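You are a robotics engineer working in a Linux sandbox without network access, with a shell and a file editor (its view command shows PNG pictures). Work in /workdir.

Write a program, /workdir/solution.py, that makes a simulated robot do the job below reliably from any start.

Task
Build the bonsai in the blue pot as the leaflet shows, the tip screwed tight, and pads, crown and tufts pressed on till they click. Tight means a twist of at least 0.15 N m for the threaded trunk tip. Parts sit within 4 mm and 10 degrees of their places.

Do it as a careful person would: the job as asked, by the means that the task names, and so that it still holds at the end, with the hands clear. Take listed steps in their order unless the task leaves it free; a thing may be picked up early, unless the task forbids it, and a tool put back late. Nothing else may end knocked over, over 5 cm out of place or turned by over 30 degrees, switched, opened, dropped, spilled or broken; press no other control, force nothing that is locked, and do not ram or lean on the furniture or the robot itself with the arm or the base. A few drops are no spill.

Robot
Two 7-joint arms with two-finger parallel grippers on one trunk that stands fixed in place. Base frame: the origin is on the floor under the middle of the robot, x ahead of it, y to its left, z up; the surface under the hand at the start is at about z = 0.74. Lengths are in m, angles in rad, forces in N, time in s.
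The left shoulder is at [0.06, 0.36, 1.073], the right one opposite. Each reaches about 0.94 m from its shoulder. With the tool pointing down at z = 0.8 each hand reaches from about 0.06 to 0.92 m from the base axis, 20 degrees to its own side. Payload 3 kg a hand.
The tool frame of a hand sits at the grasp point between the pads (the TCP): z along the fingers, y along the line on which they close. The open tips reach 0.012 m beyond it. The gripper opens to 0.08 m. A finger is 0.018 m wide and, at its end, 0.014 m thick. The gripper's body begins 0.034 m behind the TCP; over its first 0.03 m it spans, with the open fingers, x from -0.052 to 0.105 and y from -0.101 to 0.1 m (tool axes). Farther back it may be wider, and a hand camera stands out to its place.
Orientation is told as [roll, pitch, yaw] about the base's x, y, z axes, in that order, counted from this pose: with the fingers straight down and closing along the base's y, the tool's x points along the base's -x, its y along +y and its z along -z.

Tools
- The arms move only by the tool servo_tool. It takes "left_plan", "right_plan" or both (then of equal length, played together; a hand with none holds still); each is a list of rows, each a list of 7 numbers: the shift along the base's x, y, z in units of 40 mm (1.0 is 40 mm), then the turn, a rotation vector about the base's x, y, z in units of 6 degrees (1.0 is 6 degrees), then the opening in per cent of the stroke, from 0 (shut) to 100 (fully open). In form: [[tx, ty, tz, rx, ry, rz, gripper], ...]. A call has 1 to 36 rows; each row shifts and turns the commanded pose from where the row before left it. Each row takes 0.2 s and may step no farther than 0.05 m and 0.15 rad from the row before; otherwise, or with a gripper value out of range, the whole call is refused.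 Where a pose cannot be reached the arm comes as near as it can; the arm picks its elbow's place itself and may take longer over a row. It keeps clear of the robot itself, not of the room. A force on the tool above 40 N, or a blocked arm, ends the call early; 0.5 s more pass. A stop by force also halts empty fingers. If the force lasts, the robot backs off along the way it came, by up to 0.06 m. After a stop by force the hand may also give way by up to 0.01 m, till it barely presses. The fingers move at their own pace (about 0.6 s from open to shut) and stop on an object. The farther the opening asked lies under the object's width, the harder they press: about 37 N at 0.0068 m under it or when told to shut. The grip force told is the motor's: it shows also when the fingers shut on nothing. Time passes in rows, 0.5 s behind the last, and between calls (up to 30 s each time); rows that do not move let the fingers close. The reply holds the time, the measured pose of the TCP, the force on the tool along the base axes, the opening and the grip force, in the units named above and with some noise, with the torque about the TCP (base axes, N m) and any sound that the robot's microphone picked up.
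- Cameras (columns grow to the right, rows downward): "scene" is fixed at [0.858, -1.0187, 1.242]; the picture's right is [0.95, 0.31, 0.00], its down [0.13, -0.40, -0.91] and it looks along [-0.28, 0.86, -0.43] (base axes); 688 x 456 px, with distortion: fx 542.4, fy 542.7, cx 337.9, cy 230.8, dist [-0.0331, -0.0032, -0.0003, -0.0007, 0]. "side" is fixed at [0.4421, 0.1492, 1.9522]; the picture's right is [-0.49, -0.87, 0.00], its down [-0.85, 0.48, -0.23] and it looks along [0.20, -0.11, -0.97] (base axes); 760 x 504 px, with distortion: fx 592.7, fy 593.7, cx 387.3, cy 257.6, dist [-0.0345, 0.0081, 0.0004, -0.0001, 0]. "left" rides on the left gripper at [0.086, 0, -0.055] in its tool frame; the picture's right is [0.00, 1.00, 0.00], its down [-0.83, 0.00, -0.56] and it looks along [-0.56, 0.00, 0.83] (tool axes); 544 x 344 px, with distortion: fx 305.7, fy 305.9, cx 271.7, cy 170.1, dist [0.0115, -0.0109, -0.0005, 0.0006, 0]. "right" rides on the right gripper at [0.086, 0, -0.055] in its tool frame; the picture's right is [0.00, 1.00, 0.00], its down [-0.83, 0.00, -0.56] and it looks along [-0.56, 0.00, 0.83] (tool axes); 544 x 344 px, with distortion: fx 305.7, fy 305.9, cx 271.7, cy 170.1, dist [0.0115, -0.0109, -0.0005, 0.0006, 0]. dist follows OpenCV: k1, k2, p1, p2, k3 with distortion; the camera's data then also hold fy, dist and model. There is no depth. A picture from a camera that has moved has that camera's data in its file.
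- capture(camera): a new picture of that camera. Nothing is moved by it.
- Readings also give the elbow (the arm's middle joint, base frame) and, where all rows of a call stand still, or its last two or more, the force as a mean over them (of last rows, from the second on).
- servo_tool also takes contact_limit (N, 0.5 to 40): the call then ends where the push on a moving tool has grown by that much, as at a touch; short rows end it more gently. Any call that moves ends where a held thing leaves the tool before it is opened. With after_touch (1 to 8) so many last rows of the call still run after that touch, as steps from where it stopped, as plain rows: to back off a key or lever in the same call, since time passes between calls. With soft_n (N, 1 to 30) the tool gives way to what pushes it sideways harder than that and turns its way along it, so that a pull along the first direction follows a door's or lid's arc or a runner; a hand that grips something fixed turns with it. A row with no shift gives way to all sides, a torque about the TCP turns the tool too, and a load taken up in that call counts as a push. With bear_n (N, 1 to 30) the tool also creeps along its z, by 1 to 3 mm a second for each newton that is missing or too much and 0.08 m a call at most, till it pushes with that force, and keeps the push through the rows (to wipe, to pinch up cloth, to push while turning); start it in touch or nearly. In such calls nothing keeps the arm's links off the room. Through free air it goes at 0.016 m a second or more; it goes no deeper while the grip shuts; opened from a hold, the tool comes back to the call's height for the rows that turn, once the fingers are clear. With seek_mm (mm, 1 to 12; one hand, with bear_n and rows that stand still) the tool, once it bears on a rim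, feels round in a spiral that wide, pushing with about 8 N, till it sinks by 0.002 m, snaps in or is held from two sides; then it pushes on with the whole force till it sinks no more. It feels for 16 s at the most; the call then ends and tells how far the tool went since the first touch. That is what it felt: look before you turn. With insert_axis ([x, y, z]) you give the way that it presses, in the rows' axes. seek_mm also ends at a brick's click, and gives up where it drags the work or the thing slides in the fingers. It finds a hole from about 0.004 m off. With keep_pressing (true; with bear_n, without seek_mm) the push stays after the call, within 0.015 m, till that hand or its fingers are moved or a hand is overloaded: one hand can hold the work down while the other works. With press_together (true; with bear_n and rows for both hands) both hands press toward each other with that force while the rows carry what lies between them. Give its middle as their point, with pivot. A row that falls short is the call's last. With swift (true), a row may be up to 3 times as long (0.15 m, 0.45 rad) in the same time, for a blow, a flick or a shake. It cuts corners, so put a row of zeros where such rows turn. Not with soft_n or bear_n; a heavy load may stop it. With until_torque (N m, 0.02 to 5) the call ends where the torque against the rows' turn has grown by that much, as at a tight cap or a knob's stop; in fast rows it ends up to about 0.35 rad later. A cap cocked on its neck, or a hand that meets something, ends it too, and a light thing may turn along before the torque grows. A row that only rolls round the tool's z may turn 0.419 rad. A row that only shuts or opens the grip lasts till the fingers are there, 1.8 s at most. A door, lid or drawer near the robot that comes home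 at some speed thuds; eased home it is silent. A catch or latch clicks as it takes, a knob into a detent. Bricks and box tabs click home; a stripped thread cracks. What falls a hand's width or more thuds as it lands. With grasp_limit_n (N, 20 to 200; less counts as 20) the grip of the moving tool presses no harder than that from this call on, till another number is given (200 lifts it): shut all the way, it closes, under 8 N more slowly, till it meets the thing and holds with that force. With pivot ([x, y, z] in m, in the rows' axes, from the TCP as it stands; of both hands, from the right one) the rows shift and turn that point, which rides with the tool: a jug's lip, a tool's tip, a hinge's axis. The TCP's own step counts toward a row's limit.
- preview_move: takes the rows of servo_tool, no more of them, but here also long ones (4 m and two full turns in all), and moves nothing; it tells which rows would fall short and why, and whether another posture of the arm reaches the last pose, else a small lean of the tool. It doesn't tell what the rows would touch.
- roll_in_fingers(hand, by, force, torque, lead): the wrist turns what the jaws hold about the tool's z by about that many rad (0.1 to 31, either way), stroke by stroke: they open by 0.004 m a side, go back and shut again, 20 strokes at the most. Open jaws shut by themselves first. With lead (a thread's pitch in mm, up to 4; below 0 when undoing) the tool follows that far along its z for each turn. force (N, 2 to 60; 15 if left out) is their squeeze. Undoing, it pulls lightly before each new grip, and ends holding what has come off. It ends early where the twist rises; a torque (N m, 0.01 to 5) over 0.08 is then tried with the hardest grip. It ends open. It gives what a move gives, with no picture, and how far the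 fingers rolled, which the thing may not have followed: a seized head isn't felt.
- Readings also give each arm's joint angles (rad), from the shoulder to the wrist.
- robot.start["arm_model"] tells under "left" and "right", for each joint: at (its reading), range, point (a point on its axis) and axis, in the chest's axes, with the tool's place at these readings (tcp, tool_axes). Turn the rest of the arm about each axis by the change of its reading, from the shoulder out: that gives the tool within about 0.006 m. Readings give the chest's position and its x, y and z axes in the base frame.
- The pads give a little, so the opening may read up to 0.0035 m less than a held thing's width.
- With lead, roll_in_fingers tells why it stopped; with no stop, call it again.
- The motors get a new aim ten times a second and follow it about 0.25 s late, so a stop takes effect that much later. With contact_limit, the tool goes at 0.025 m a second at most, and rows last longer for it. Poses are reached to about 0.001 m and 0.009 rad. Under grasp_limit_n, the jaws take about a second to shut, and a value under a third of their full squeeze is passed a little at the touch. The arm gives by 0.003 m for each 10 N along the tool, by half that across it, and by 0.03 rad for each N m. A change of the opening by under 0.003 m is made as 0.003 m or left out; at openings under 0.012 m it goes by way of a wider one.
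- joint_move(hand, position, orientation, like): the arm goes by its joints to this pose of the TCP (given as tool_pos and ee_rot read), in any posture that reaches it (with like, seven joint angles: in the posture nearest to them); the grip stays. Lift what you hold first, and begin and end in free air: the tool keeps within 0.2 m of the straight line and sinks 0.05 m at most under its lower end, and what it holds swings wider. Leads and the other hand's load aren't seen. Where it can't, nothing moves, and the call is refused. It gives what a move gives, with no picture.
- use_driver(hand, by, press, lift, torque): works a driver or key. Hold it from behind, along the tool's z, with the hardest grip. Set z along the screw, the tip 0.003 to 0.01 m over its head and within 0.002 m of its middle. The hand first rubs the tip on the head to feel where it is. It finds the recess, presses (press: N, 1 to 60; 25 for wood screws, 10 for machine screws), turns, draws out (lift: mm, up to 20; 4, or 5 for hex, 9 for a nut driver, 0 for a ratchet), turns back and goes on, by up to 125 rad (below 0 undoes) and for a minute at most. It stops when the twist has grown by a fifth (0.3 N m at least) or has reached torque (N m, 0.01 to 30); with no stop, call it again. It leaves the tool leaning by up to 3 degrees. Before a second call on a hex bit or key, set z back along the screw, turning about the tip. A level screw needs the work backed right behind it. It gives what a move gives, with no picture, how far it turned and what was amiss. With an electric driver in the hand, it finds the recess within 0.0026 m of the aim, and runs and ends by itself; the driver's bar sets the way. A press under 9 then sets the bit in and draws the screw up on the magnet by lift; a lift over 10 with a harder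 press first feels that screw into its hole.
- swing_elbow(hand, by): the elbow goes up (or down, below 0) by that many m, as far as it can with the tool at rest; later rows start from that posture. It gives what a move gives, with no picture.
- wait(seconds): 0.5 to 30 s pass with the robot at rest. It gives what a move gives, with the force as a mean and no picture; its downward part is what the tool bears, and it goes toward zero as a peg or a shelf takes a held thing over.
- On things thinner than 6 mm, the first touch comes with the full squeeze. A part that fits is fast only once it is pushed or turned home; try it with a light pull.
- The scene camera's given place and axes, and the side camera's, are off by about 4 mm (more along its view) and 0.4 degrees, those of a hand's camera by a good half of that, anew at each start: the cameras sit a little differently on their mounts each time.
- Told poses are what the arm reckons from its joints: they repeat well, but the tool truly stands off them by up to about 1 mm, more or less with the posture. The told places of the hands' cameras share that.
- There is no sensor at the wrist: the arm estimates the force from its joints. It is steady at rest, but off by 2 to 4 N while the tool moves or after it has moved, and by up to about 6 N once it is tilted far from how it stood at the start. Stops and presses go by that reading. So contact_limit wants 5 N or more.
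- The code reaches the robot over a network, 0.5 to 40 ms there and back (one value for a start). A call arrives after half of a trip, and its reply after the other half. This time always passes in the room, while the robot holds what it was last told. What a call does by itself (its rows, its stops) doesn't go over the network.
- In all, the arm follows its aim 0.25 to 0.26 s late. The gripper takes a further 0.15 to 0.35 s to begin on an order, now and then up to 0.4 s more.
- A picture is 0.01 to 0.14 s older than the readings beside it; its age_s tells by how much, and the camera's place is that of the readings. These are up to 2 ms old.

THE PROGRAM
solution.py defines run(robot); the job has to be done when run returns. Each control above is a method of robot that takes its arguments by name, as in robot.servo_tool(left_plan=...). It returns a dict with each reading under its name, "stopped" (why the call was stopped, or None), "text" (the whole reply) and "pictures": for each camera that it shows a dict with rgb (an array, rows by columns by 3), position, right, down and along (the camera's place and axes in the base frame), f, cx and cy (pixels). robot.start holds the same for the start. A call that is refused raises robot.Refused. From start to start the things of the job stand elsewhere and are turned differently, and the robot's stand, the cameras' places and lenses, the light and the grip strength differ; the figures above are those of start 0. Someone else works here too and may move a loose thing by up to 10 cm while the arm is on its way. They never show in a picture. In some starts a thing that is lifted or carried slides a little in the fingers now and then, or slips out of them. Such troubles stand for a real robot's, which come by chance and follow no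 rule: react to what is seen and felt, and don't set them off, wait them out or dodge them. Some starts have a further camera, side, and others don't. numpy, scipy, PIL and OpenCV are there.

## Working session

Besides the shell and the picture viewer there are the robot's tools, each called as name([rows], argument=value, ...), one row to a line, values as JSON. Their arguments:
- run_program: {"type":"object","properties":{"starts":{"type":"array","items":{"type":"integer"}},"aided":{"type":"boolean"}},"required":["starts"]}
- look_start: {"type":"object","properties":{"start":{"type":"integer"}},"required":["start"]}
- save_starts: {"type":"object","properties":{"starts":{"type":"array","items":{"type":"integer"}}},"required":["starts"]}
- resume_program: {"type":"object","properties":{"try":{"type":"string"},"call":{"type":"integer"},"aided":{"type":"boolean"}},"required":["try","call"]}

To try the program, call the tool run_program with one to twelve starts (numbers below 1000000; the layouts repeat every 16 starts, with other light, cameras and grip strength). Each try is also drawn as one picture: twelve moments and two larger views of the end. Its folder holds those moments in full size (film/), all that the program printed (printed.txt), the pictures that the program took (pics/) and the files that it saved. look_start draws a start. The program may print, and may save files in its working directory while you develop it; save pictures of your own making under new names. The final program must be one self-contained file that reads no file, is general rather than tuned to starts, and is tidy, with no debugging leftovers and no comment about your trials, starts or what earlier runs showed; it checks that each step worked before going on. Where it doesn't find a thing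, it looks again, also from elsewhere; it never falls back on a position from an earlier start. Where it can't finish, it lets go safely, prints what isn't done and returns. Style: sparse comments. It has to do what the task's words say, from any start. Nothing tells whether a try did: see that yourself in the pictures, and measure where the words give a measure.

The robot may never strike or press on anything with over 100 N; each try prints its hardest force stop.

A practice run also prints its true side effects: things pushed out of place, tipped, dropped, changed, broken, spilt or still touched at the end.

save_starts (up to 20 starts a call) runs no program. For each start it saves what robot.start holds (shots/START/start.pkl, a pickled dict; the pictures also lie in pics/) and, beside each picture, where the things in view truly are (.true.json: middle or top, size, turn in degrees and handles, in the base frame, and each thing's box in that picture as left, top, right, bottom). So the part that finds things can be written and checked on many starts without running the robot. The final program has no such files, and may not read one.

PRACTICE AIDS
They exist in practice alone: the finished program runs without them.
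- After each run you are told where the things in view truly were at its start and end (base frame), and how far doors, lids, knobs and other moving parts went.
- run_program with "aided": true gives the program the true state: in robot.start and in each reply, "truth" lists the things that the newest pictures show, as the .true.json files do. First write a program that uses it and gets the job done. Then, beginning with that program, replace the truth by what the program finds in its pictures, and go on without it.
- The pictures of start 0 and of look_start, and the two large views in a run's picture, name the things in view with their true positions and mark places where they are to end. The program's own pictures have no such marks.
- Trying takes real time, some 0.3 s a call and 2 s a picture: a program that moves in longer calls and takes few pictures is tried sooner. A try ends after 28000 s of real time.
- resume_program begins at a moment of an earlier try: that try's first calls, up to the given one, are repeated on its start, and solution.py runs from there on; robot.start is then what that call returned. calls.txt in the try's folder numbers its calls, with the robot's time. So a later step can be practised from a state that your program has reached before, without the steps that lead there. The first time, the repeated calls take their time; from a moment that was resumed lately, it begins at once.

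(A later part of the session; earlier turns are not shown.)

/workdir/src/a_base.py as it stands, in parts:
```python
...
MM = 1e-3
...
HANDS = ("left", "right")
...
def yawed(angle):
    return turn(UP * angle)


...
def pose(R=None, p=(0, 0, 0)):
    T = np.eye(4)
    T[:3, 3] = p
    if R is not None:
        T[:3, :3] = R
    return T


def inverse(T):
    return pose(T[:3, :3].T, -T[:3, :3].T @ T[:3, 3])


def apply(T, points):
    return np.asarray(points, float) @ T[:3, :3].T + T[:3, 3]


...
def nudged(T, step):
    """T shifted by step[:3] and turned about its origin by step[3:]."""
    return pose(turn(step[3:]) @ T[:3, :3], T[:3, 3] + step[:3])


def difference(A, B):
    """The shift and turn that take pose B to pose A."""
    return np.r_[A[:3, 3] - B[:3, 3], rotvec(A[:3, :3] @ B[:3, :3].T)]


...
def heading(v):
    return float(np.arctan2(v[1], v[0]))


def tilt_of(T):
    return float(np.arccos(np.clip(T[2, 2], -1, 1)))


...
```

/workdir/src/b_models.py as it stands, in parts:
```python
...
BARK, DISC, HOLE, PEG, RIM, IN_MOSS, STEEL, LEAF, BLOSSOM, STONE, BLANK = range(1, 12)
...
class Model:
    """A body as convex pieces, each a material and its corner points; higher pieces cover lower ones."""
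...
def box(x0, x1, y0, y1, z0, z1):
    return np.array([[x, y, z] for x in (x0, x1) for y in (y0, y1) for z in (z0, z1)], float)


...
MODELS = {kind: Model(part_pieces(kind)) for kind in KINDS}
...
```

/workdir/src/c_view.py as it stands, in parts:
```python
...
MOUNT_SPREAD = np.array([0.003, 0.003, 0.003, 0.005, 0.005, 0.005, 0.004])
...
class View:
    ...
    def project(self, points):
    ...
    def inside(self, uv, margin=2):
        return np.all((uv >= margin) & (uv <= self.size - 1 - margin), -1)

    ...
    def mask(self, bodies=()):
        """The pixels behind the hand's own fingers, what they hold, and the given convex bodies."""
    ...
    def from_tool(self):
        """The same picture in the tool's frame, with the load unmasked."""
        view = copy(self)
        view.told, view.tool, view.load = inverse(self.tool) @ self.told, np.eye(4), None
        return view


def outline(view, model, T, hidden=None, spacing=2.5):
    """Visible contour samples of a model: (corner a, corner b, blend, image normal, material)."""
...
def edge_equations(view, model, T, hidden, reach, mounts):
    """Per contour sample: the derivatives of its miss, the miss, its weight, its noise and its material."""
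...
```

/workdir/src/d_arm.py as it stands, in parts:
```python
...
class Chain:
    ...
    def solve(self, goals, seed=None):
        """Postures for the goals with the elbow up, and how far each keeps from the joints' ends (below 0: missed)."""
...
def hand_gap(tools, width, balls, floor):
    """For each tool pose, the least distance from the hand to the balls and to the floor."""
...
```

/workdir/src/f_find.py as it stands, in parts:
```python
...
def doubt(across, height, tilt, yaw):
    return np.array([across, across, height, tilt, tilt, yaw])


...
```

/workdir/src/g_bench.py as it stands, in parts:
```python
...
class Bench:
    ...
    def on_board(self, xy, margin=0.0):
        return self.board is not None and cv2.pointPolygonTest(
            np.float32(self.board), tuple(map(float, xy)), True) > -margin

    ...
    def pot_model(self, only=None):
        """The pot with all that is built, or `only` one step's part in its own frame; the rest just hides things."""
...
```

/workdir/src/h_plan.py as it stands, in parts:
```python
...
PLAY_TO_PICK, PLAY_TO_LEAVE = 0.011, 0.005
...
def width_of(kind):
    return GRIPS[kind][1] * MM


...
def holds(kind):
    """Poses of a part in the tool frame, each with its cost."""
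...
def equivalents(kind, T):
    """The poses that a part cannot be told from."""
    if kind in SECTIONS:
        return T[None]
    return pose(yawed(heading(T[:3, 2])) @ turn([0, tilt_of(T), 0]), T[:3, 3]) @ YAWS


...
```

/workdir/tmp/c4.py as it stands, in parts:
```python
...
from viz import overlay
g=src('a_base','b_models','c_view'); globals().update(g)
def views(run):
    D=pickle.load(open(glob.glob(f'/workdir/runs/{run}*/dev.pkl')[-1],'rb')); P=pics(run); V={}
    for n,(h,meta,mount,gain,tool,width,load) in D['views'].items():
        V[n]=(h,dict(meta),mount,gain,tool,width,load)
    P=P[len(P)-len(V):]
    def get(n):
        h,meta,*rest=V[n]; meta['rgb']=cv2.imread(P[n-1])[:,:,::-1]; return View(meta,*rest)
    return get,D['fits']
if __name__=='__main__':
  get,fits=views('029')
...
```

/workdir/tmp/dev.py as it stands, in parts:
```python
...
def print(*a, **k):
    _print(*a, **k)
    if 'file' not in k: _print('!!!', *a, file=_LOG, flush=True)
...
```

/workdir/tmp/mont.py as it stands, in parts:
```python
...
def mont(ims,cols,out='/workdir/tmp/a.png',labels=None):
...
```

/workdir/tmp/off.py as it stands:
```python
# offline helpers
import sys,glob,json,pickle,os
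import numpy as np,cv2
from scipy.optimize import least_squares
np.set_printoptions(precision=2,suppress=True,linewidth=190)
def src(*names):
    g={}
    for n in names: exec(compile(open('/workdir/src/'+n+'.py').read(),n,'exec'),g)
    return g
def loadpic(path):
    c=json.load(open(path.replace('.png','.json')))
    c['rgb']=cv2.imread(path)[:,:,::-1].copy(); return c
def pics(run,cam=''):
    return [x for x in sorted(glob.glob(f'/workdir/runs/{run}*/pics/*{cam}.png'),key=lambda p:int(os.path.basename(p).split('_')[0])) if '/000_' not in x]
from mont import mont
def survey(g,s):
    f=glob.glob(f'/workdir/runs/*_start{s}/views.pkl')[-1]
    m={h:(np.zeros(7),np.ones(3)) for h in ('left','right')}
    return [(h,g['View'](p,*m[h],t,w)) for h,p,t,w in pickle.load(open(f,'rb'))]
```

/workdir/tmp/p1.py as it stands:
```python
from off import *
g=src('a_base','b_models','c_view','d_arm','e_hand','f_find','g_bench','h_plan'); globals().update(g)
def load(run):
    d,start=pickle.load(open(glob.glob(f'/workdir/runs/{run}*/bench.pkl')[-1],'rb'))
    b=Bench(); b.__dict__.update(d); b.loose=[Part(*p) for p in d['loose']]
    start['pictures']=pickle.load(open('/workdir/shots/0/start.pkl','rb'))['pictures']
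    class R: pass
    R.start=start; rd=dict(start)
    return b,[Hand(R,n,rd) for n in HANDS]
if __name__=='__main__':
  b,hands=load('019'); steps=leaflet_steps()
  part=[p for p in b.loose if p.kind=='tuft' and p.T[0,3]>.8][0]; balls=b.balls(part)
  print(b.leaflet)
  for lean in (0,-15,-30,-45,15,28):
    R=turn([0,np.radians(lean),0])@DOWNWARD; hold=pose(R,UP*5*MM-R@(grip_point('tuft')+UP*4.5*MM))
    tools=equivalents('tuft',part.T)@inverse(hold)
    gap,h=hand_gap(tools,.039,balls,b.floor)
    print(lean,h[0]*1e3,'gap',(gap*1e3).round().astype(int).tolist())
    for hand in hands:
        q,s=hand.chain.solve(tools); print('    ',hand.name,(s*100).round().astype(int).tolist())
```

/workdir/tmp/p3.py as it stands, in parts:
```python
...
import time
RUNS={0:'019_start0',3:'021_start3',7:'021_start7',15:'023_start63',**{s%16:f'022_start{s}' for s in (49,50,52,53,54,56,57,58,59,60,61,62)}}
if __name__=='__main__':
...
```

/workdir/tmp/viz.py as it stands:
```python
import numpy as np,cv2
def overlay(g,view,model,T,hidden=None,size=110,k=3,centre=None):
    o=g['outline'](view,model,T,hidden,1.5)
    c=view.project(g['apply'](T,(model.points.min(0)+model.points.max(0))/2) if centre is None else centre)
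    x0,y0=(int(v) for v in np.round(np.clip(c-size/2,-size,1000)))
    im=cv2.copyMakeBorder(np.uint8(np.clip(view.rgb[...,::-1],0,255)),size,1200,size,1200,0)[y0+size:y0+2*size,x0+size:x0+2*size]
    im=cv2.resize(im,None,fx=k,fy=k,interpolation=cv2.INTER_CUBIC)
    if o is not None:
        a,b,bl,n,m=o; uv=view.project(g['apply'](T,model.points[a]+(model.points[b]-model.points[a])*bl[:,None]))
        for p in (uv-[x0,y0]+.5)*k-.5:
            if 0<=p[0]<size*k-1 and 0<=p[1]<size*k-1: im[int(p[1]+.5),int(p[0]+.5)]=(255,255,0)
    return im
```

View /workdir/tmp/a.png

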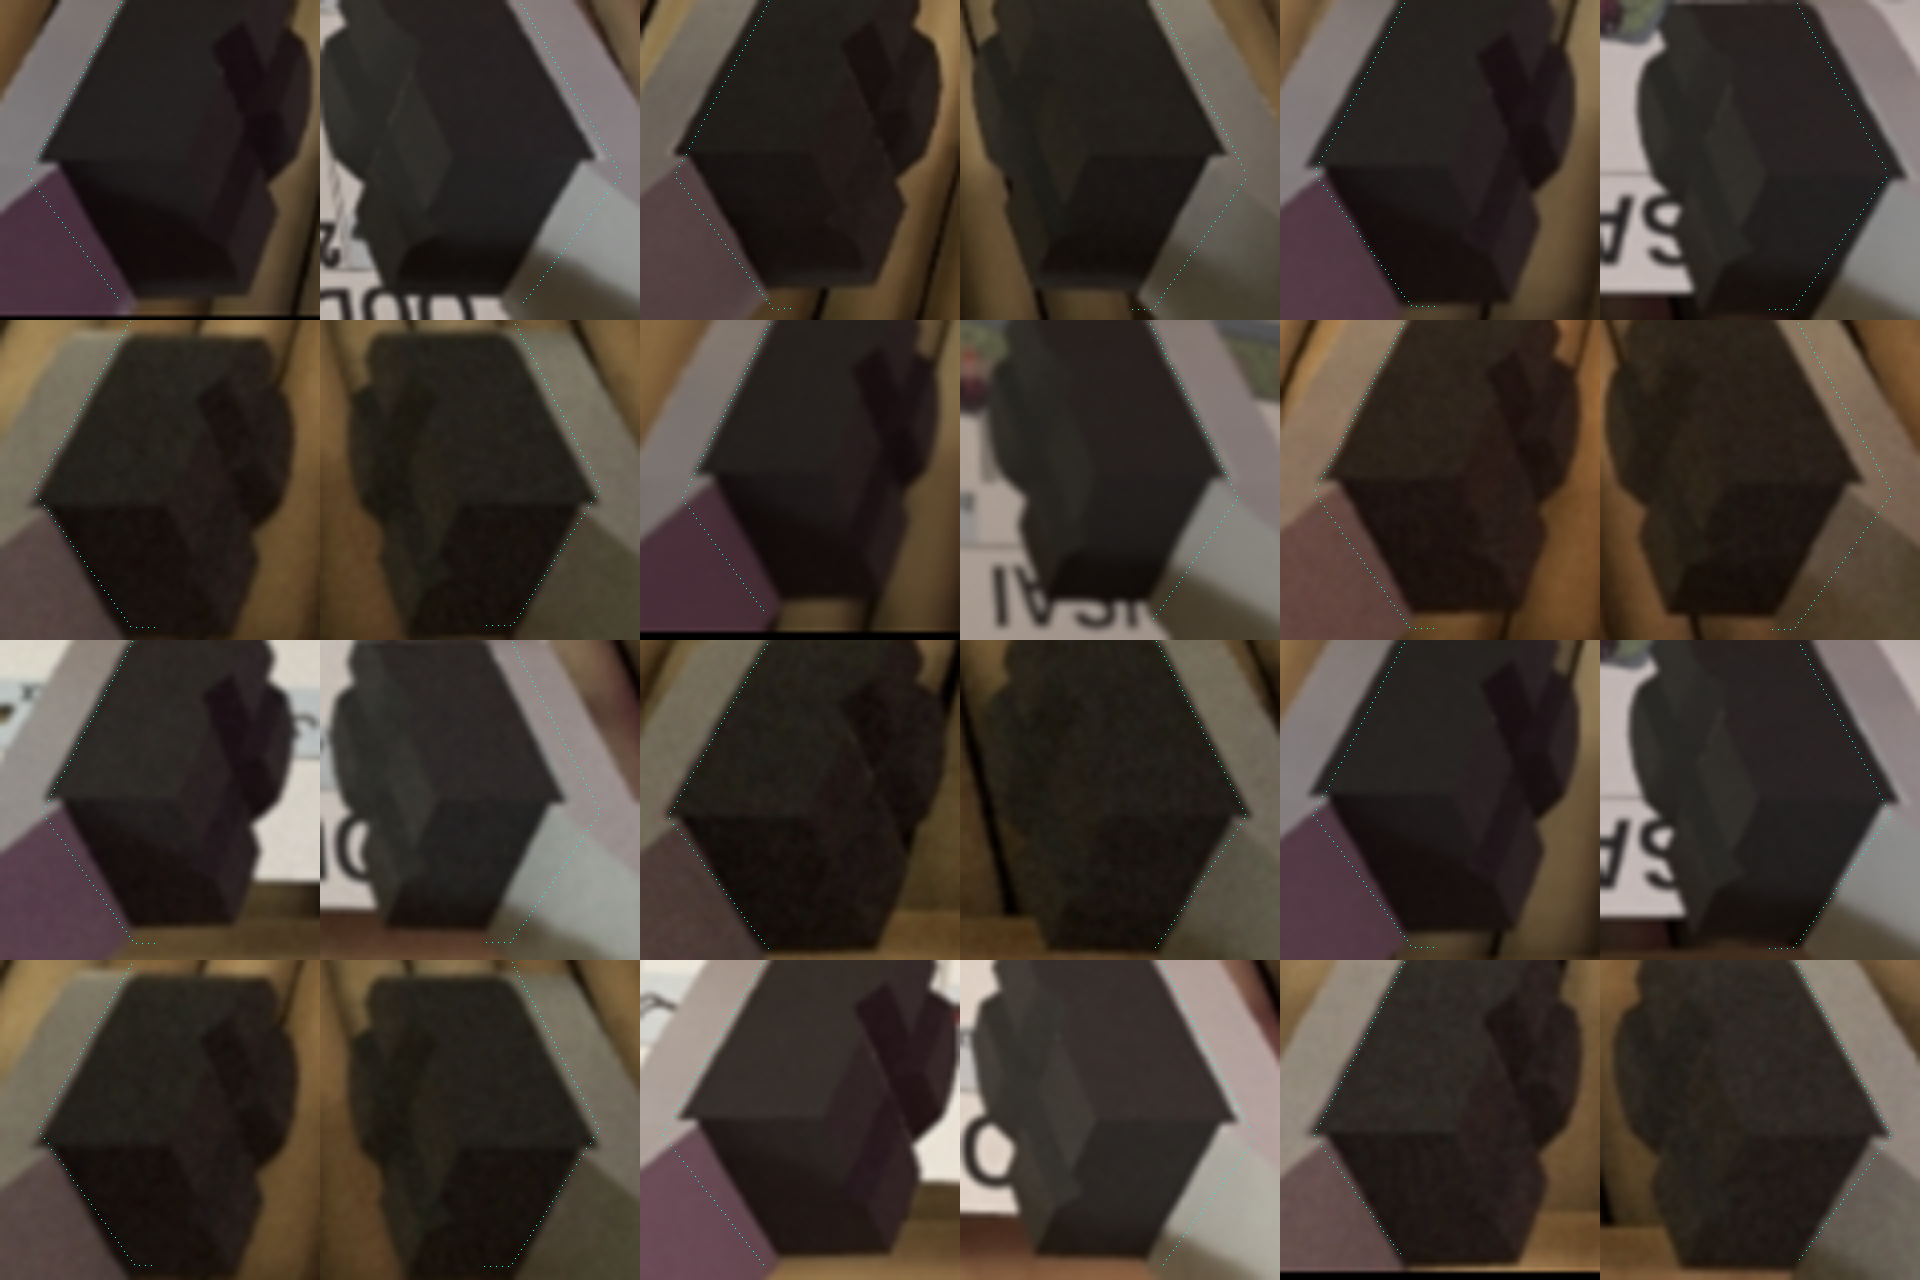

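```bash
cd /workdir/tmp; cat > c6.py <<'E'
from c4 import *
g2=src('a_base','b_models','c_view','d_arm','e_hand','f_find','g_bench'); globals().update(g2); g=g2
def fmodel(p,width):
    a,c,b,y1,y2=p; pieces=[]; w=width/2/MM
    for s in (-1,1):
        pieces+=[(BARK,box(a,a,s*(w+1),s*(w+y1),-b,c)),(BARK,box(-a,a,s*(w+1),s*(w+y2),-b,-b)),(BLANK,box(-10,10,s*(w-2),s*(w+2.5),-9,11))]
    return Model(pieces)
RUNS=['021_start3','021_start7','023_start63','024','020']+[f'022_start{s}' for s in (49,50,52,53,54,56,58,59,60,61,62)]
def setup(run):
    D=pickle.load(open(glob.glob(f'/workdir/runs/{run}*/dev.pkl')[-1],'rb'))['views']; get,_=views(run)
    for l in open(glob.glob(f'/workdir/runs/{run}*/log.txt')[-1]):
        if 'mounts' in l: m=[x*1e-3 for x in eval(l.split('mounts')[1],{'array':np.array})]; L=l; break
    import re
    x=[float(v) for v in re.search(r'pot \[([^\]]*)\]',L).group(1).split()]; hd=float(re.search(r'h(-?[\d.]+)',L).group(1))
    T=pose(yawed(np.radians(hd)),np.array(x)*1e-3)
    vs=[]
    for n in range(1,21):
        if n not in D: continue
        v=get(n); v.__class__=View; v.mount=m[HANDS.index(D[n][0])]
        if n>12 or v.inside(v.project(T[:3,3]),30): vs.append(v)
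    return dict(run=run,m=m,T=T,vs=vs,hid=[v.mask() for v in vs])
if __name__=='__main__':
  R=[setup(r) for r in RUNS]; PM=Bench().pot_model()
  p=np.array([8.75,9.2,6,9.5,8.3])
  for reach in (8,8,6,5,4,3,3,2,2):
    n=5+20*len(R); H=np.zeros((n,n)); G=np.zeros(n); H[:5,:5]=np.diag([10.,.1,.1,.1,.1]); fr=[]
    for k,r in enumerate(R):
        Js=[];ms=[];ws=[]
        for v,h in zip(r['vs'],r['hid']):
            e=edge_equations(v,PM,r['T'],h,min(reach,3),r['m'])
            if e: Js.append(np.c_[np.zeros((len(e[0]),5)),e[0]]); ms.append(e[1]); ws.append((e[2]/e[3])**2/(1+(e[1]/np.maximum(e[3],.75))**2)/4)
            t=v.from_tool(); M=fmodel(p,v.width); e=edge_equations(t,M,np.eye(4),None,reach,r['m'])
            a,b,bl,nn,mat=outline(t,M,np.eye(4))
            def at(q):
                P=fmodel(q,v.width).points; return t.project(P[a]+(P[b]-P[a])*bl[:,None])
            Jp=np.stack([((at(p+d)-at(p))*nn).sum(1)/.01 for d in np.eye(5)*.01],1)
            J=e[0].copy(); J[:,:6]=0
            Js.append(np.c_[Jp,J]); ms.append(e[1]); ws.append((e[2]/.7)**2/(1+(e[1]/max(.7,reach/3))**2)/4); fr.append(np.abs(e[1][e[2]>.2]))
        J,m,w=map(np.concatenate,(Js,ms,ws)); idx=np.r_[:5,5+20*k:25+20*k]
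        pr=np.r_[np.zeros(5),doubt(.005,.0003,.001,.05)**-2.,MOUNT_SPREAD**-2,MOUNT_SPREAD**-2]
        off=np.r_[np.zeros(7),r['T'][2,3]-.74,difference(r['T'],pose(yawed(heading(r['T'][:3,0]))))[3:5],0,*r['m'][0],*r['m'][1]]
        H[np.ix_(idx,idx)]+=(J.T*w)@J+np.diag(pr); G[idx]+=(J.T*w)@m+pr*off
    s=-np.linalg.solve(H,G); p=p+s[:5]
    for k,r in enumerate(R):
        d=s[5+20*k:25+20*k]; r['T']=nudged(r['T'],d[:6]); r['m'][0]+=d[6:13]; r['m'][1]+=d[13:]
    print(reach,p,np.median(np.concatenate(fr)),flush=True)
  for r in R: print(r['run'],r['T'][:3,3]*1e3,r['m'][0]*1e3,r['m'][1]*1e3)
  A=np.array([m for r in R for m in r['m']])*1e3; print(A.mean(0),A.std(0))
  ims=[overlay(g,v,fmodel(p,v.width),np.eye(4),None,90,3,[0.002,s*(v.width/2+.005),0.003]) for r in R[:7] for v in (r['vs'][0].from_tool(),r['vs'][-1].from_tool()) for s in (-1,1)]
  mont(ims,7)
E
time python3 c6.py
```

```text
8 [8.62 9.29 6.09 9.62 8.36] 1.5798615178761213
8 [8.62 9.28 6.09 9.63 8.4 ] 0.8163569608275678
6 [8.62 9.27 6.08 9.63 8.41] 0.6897026343898847
5 [8.62 9.26 6.08 9.63 8.41] 0.6570791057623715
4 [8.62 9.26 6.07 9.63 8.4 ] 0.6430751168155795
3 [8.62 9.26 6.07 9.62 8.39] 0.6326333104724571
3 [8.61 9.26 6.07 9.62 8.39] 0.6249936194726653
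2 [8.61 9.27 6.06 9.61 8.38] 0.6199399013634997
2 [8.61 9.27 6.05 9.61 8.38] 0.623584938380798
021_start3 [695.11  19.09 740.04] [-0.95  1.56  2.39  2.43 -2.27  5.27  0.72] [ 2.36 -0.   -0.26 -1.51  7.09  0.93  3.9 ]
021_start7 [590.77  15.13 742.37] [-0.14  1.4   1.25 -9.35  1.16 -0.23 -2.62] [ 3.19  0.67  0.59 -1.5  -2.15  0.32 -6.05]
023_start63 [645.6   20.56 739.63] [ 0.21 -2.34 -5.45 -1.77  6.37  1.58  0.87] [ 0.01  0.38 -0.71 -2.82  2.13  0.16  3.88]
024 [ 607.56 -198.15  740.94] [ 1.91 -0.12 -5.69 -3.52  5.7   1.08 -0.45] [ 3.09  0.5   3.66  1.5   0.54  1.84 -1.45]
020 [590.91  15.1  742.19] [-0.32  1.21  1.15 -9.77  2.06 -1.49 -0.8 ] [ 3.18  0.59  0.63 -1.99 -1.78  0.23 -6.  ]
022_start49 [ 608.04 -197.95  740.22] [ 2.31  1.13  1.96 -0.7   1.12 -1.8  -1.03] [-0.61 -0.52  3.07 -0.73  5.72  2.95  2.09]
022_start50 [698.46 -33.21 740.49] [-2.06  0.28 -0.34 -0.42  2.31  0.93  2.56] [ 1.82  0.75 -2.53 -0.74 -0.8   2.73  0.04]
022_start52 [745.18  70.13 740.49] [ 0.14  0.45  1.83 -1.76  2.62 -6.39 -0.05] [ 0.6   0.02 -4.14  0.4   0.81  2.64  2.88]
022_start53 [663.56 -81.18 741.28] [ 0.08 -0.37 -0.77 -5.98 -0.22 -0.09  0.18] [ 1.94  0.85  2.19  0.55 -1.17  3.52 -0.58]
022_start54 [736.88 109.06 741.13] [ 0.63  1.49 -2.87  1.92 -0.13 -0.97  1.64] [ 1.17 -3.01  3.67 -7.43  4.96 -2.88  3.38]
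022_start56 [591.45 -21.57 740.96] [-0.75 -0.59 -4.03  0.65  1.99 -2.32  1.18] [-1.49 -0.5  -2.5  -0.94  4.23  5.25  2.61]
022_start58 [645.5   20.23 740.7 ] [ 0.6  -1.3  -2.49 -5.06  2.18 -2.28  0.78] [ 0.12  1.15  3.05 -3.03 -1.69 -4.03  0.06]
022_start59 [763.57  72.14 740.48] [-1.79 -0.02 -0.57 -2.05  3.11 -0.07  1.48] [-2.02  2.27 -1.4  -3.77  0.36  3.03 -1.66]
022_start60 [751.2  -43.05 739.34] [-0.15  2.31 -3.57 -1.14 -1.05 -1.9   1.86] [-1.07  0.96 -1.77  0.65  5.12 -2.31  3.72]
022_start61 [729.13  74.09 740.19] [-0.71 -0.57 -0.02 -2.34 -1.08 -1.12  0.95] [ 1.54 -0.35 -1.63  1.63  3.93  2.55  0.53]
022_start62 [644.82  19.65 740.92] [ 1.3  -0.8   3.79  2.59 -1.56  2.35  1.11] [-2.52  1.56  2.57  3.97 -5.6   2.   -3.73]
[ 0.36  0.28 -0.28 -1.63  1.38  0.36  0.38] [1.56 1.16 2.68 3.19 2.94 2.58 2.45]
real	0m19.874s
user	0m33.365s
sys	0m0.457s
```

View /workdir/tmp/a.png

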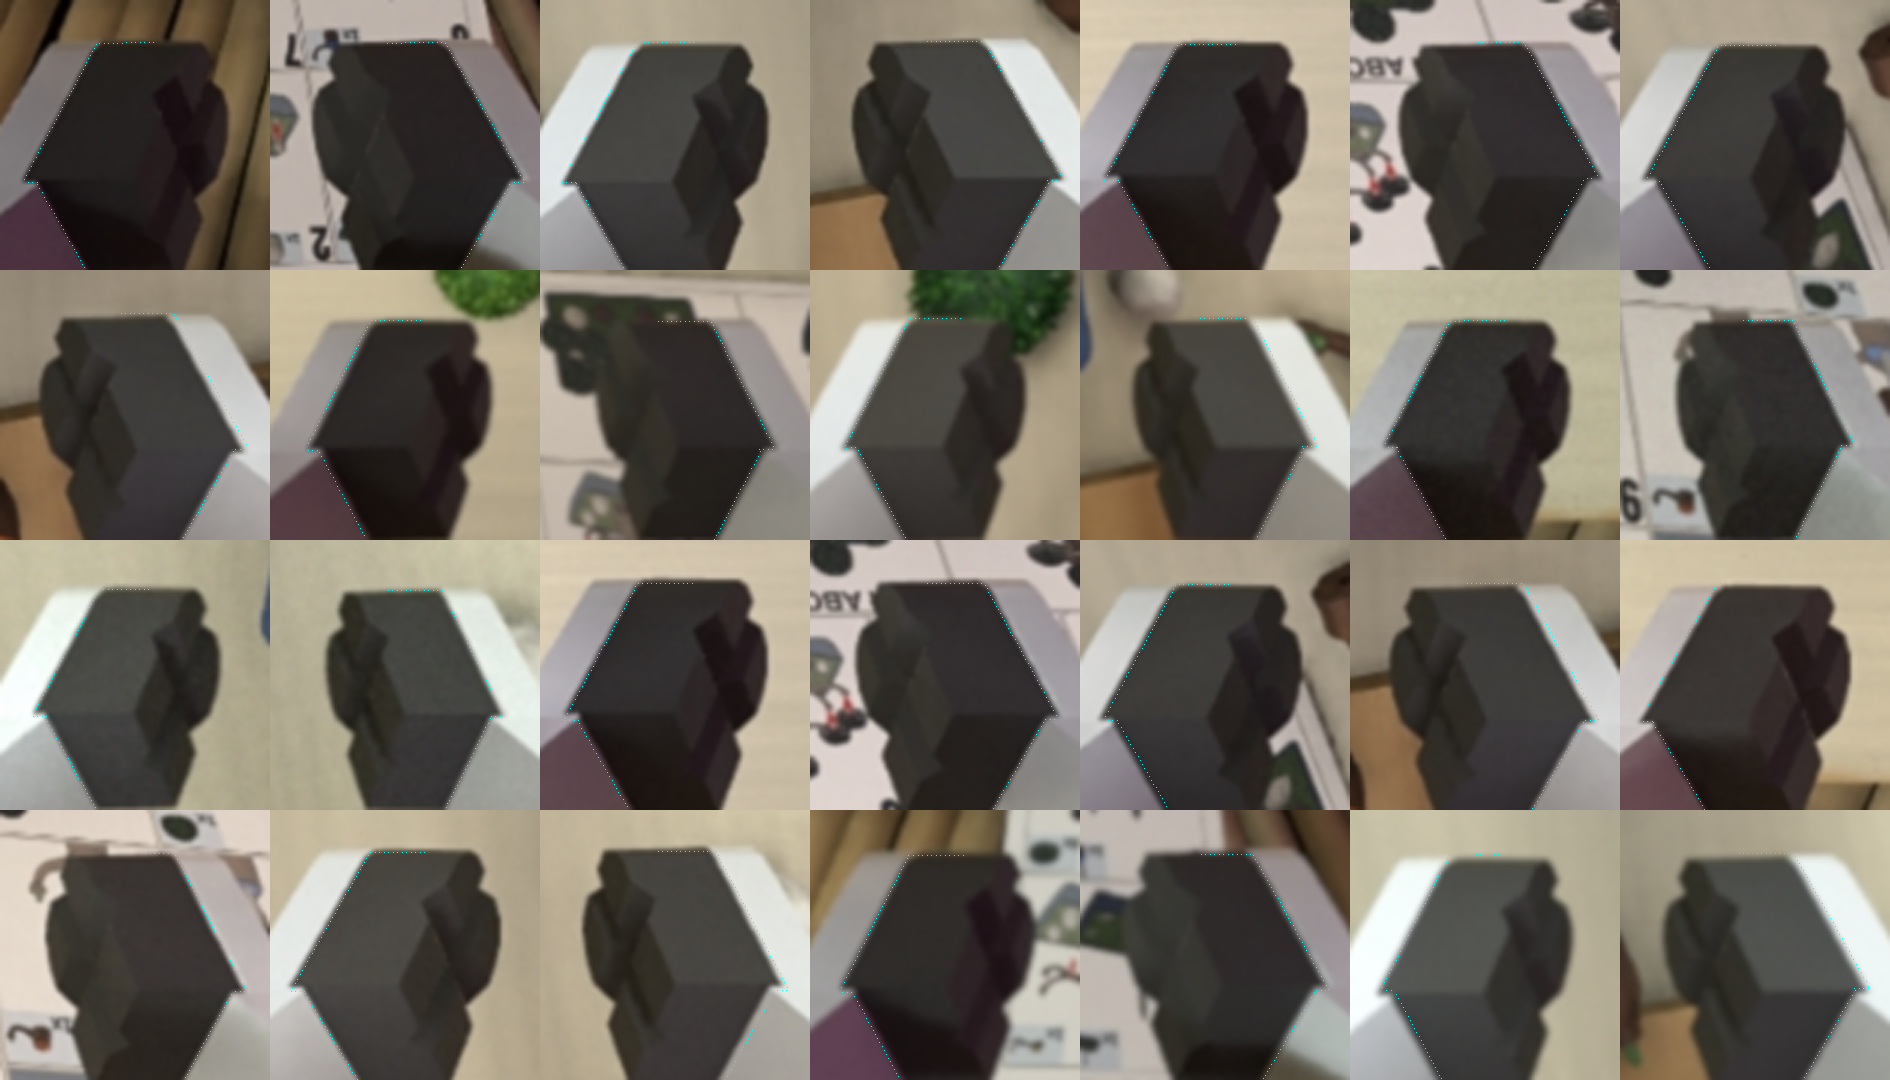

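```bash
cd /workdir/tmp; cat > p4.py <<'E'
from p3 import *
CASES=[(0,'tip'),(5,'tip'),(7,'tip'),(8,'tip'),(13,'tip'),(14,'tip'),(15,'tip'),(4,'tip'),(4,'white'),(12,'blue'),(15,'white'),(2,'white')]
for L,kind in CASES:
    b,hands=load(RUNS[L]); part=[p for p in b.loose if p.kind==kind][0]
    low=apply(part.T,MODELS[kind].points)[:,2].min()
    print(L,kind,(part.T[:3,3]*1e3).round(),'tilt',round(np.degrees(tilt_of(part.T))),'lowest',round((low-b.floor)*1e3,1),'board',b.on_board(part.T[:2,3]), 'edge',None if b.board is None else round(cv2.pointPolygonTest(np.float32(b.board),tuple(map(float,part.T[:2,3])),True)*1e3))
    balls=b.balls(b.loose); rows=[]
    for cost,hold in holds(kind):
        tools=equivalents(kind,part.T)@inverse(hold)
        gap,h=hand_gap(tools,width_of(kind)+PLAY_TO_PICK,balls,b.floor)
        ok=(gap>.001)&(h>.0012)
        sl=np.max([hd.chain.solve(tools)[1] for hd in hands],0) if ok.any() else np.zeros(len(tools))-1
        rows.append((np.minimum(gap,h).max(),(sl*ok).max(),ok.sum()))
    rows=np.array(rows); print('    best gap',rows[:,0].max()*1e3,'n free',rows[:,2].sum(),'best slack among free',rows[:,1].max())
E
python3 p4.py
```

```text
0 tip [516. 152. 758.] tilt 113 lowest -0.7 board False edge -24
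    best gap -0.4406918631455481 n free 0.0 best slack among free -0.0
5 tip [652.  57. 757.] tilt 102 lowest -0.1 board False edge -88
    best gap 0.43668808302732565 n free 0.0 best slack among free -0.0
7 tip [717. 111. 760.] tilt 99 lowest 1.8 board False edge -129
    best gap -2.6030794179947927 n free 0.0 best slack among free -0.0
8 tip [681. 168. 758.] tilt 112 lowest -0.9 board False edge -29
    best gap -5.521877107326434 n free 0.0 best slack among free -0.0
13 tip [655. 461. 758.] tilt 102 lowest 2.3 board False edge -23
    best gap 2.8392363454236014 n free 8.0 best slack among free 1.0016825879431108
14 tip [544. 172. 757.] tilt 113 lowest -1.3 board False edge -48
    best gap 4.292672300480027 n free 12.0 best slack among free 0.8351271195468297
15 tip [673. 553. 757.] tilt 113 lowest -0.3 board False edge -108
    best gap 5.288213751354465 n free 16.0 best slack among free 0.939236964947232
4 tip [861.  -0. 758.] tilt 111 lowest -0.6 board False edge -230
    best gap -0.09799932975151915 n free 0.0 best slack among free -0.0
4 white [847. 427. 742.] tilt 2 lowest 0.7 board False edge -52
    best gap -8.357554922559844 n free 0.0 best slack among free -0.0
12 blue [588. 101. 741.] tilt 10 lowest -3.0 board False edge -29
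    best gap -0.31881551907680117 n free 0.0 best slack among free -0.0
15 white [897.  89. 740.] tilt 0 lowest 0.9 board False edge -250
    best gap 8.600717703756144 n free 22.0 best slack among free -0.0
2 white [669. 428. 740.] tilt 1 lowest -1.1 board False edge -38
    best gap 2.0061932788130026 n free 2.0 best slack among free 0.8312024557231518
```

```bash
cd /workdir/tmp; cat > p5.py <<'E'
from p3 import *
ims=[]
for L in range(16):
    b,hands=load(RUNS[L]); im=np.full((450,800,3),255,np.uint8); k=500
    P=lambda p:(int(400-p[1]*k),int(450-(p[0]-0.2)*k))
    cv2.rectangle(im,P(b.table[0]),P(b.table[1]),(200,200,200),1)
    for s in (1,-1):
        for r in (.8,.88): cv2.circle(im,P((.06,s*.36)),int(r*k),(220,220,160),1)
    B=b.balls(); 
    for p in B[np.argsort(B[:,2])]:
        h=np.clip((p[2]-.74)/.1,0,1); cv2.circle(im,P(p),max(1,int(p[3]*k)),(int(200-200*h),int(180-100*h),int(60+190*h)),-1)
    for p in b.loose: cv2.putText(im,p.kind[:3]+str(round(np.degrees(tilt_of(p.T))) or ''),P(p.T[:3,3]),0,.4,(0,0,0),1)
    cv2.putText(im,str(L),(5,20),0,.7,(0,0,0),2); ims.append(im[:,80:720])
mont([ims[i] for i in (0,3,4,5,7,8,11,12,13,14,15,2)],3)
E
python3 p5.py
```

```text
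(no output)
```

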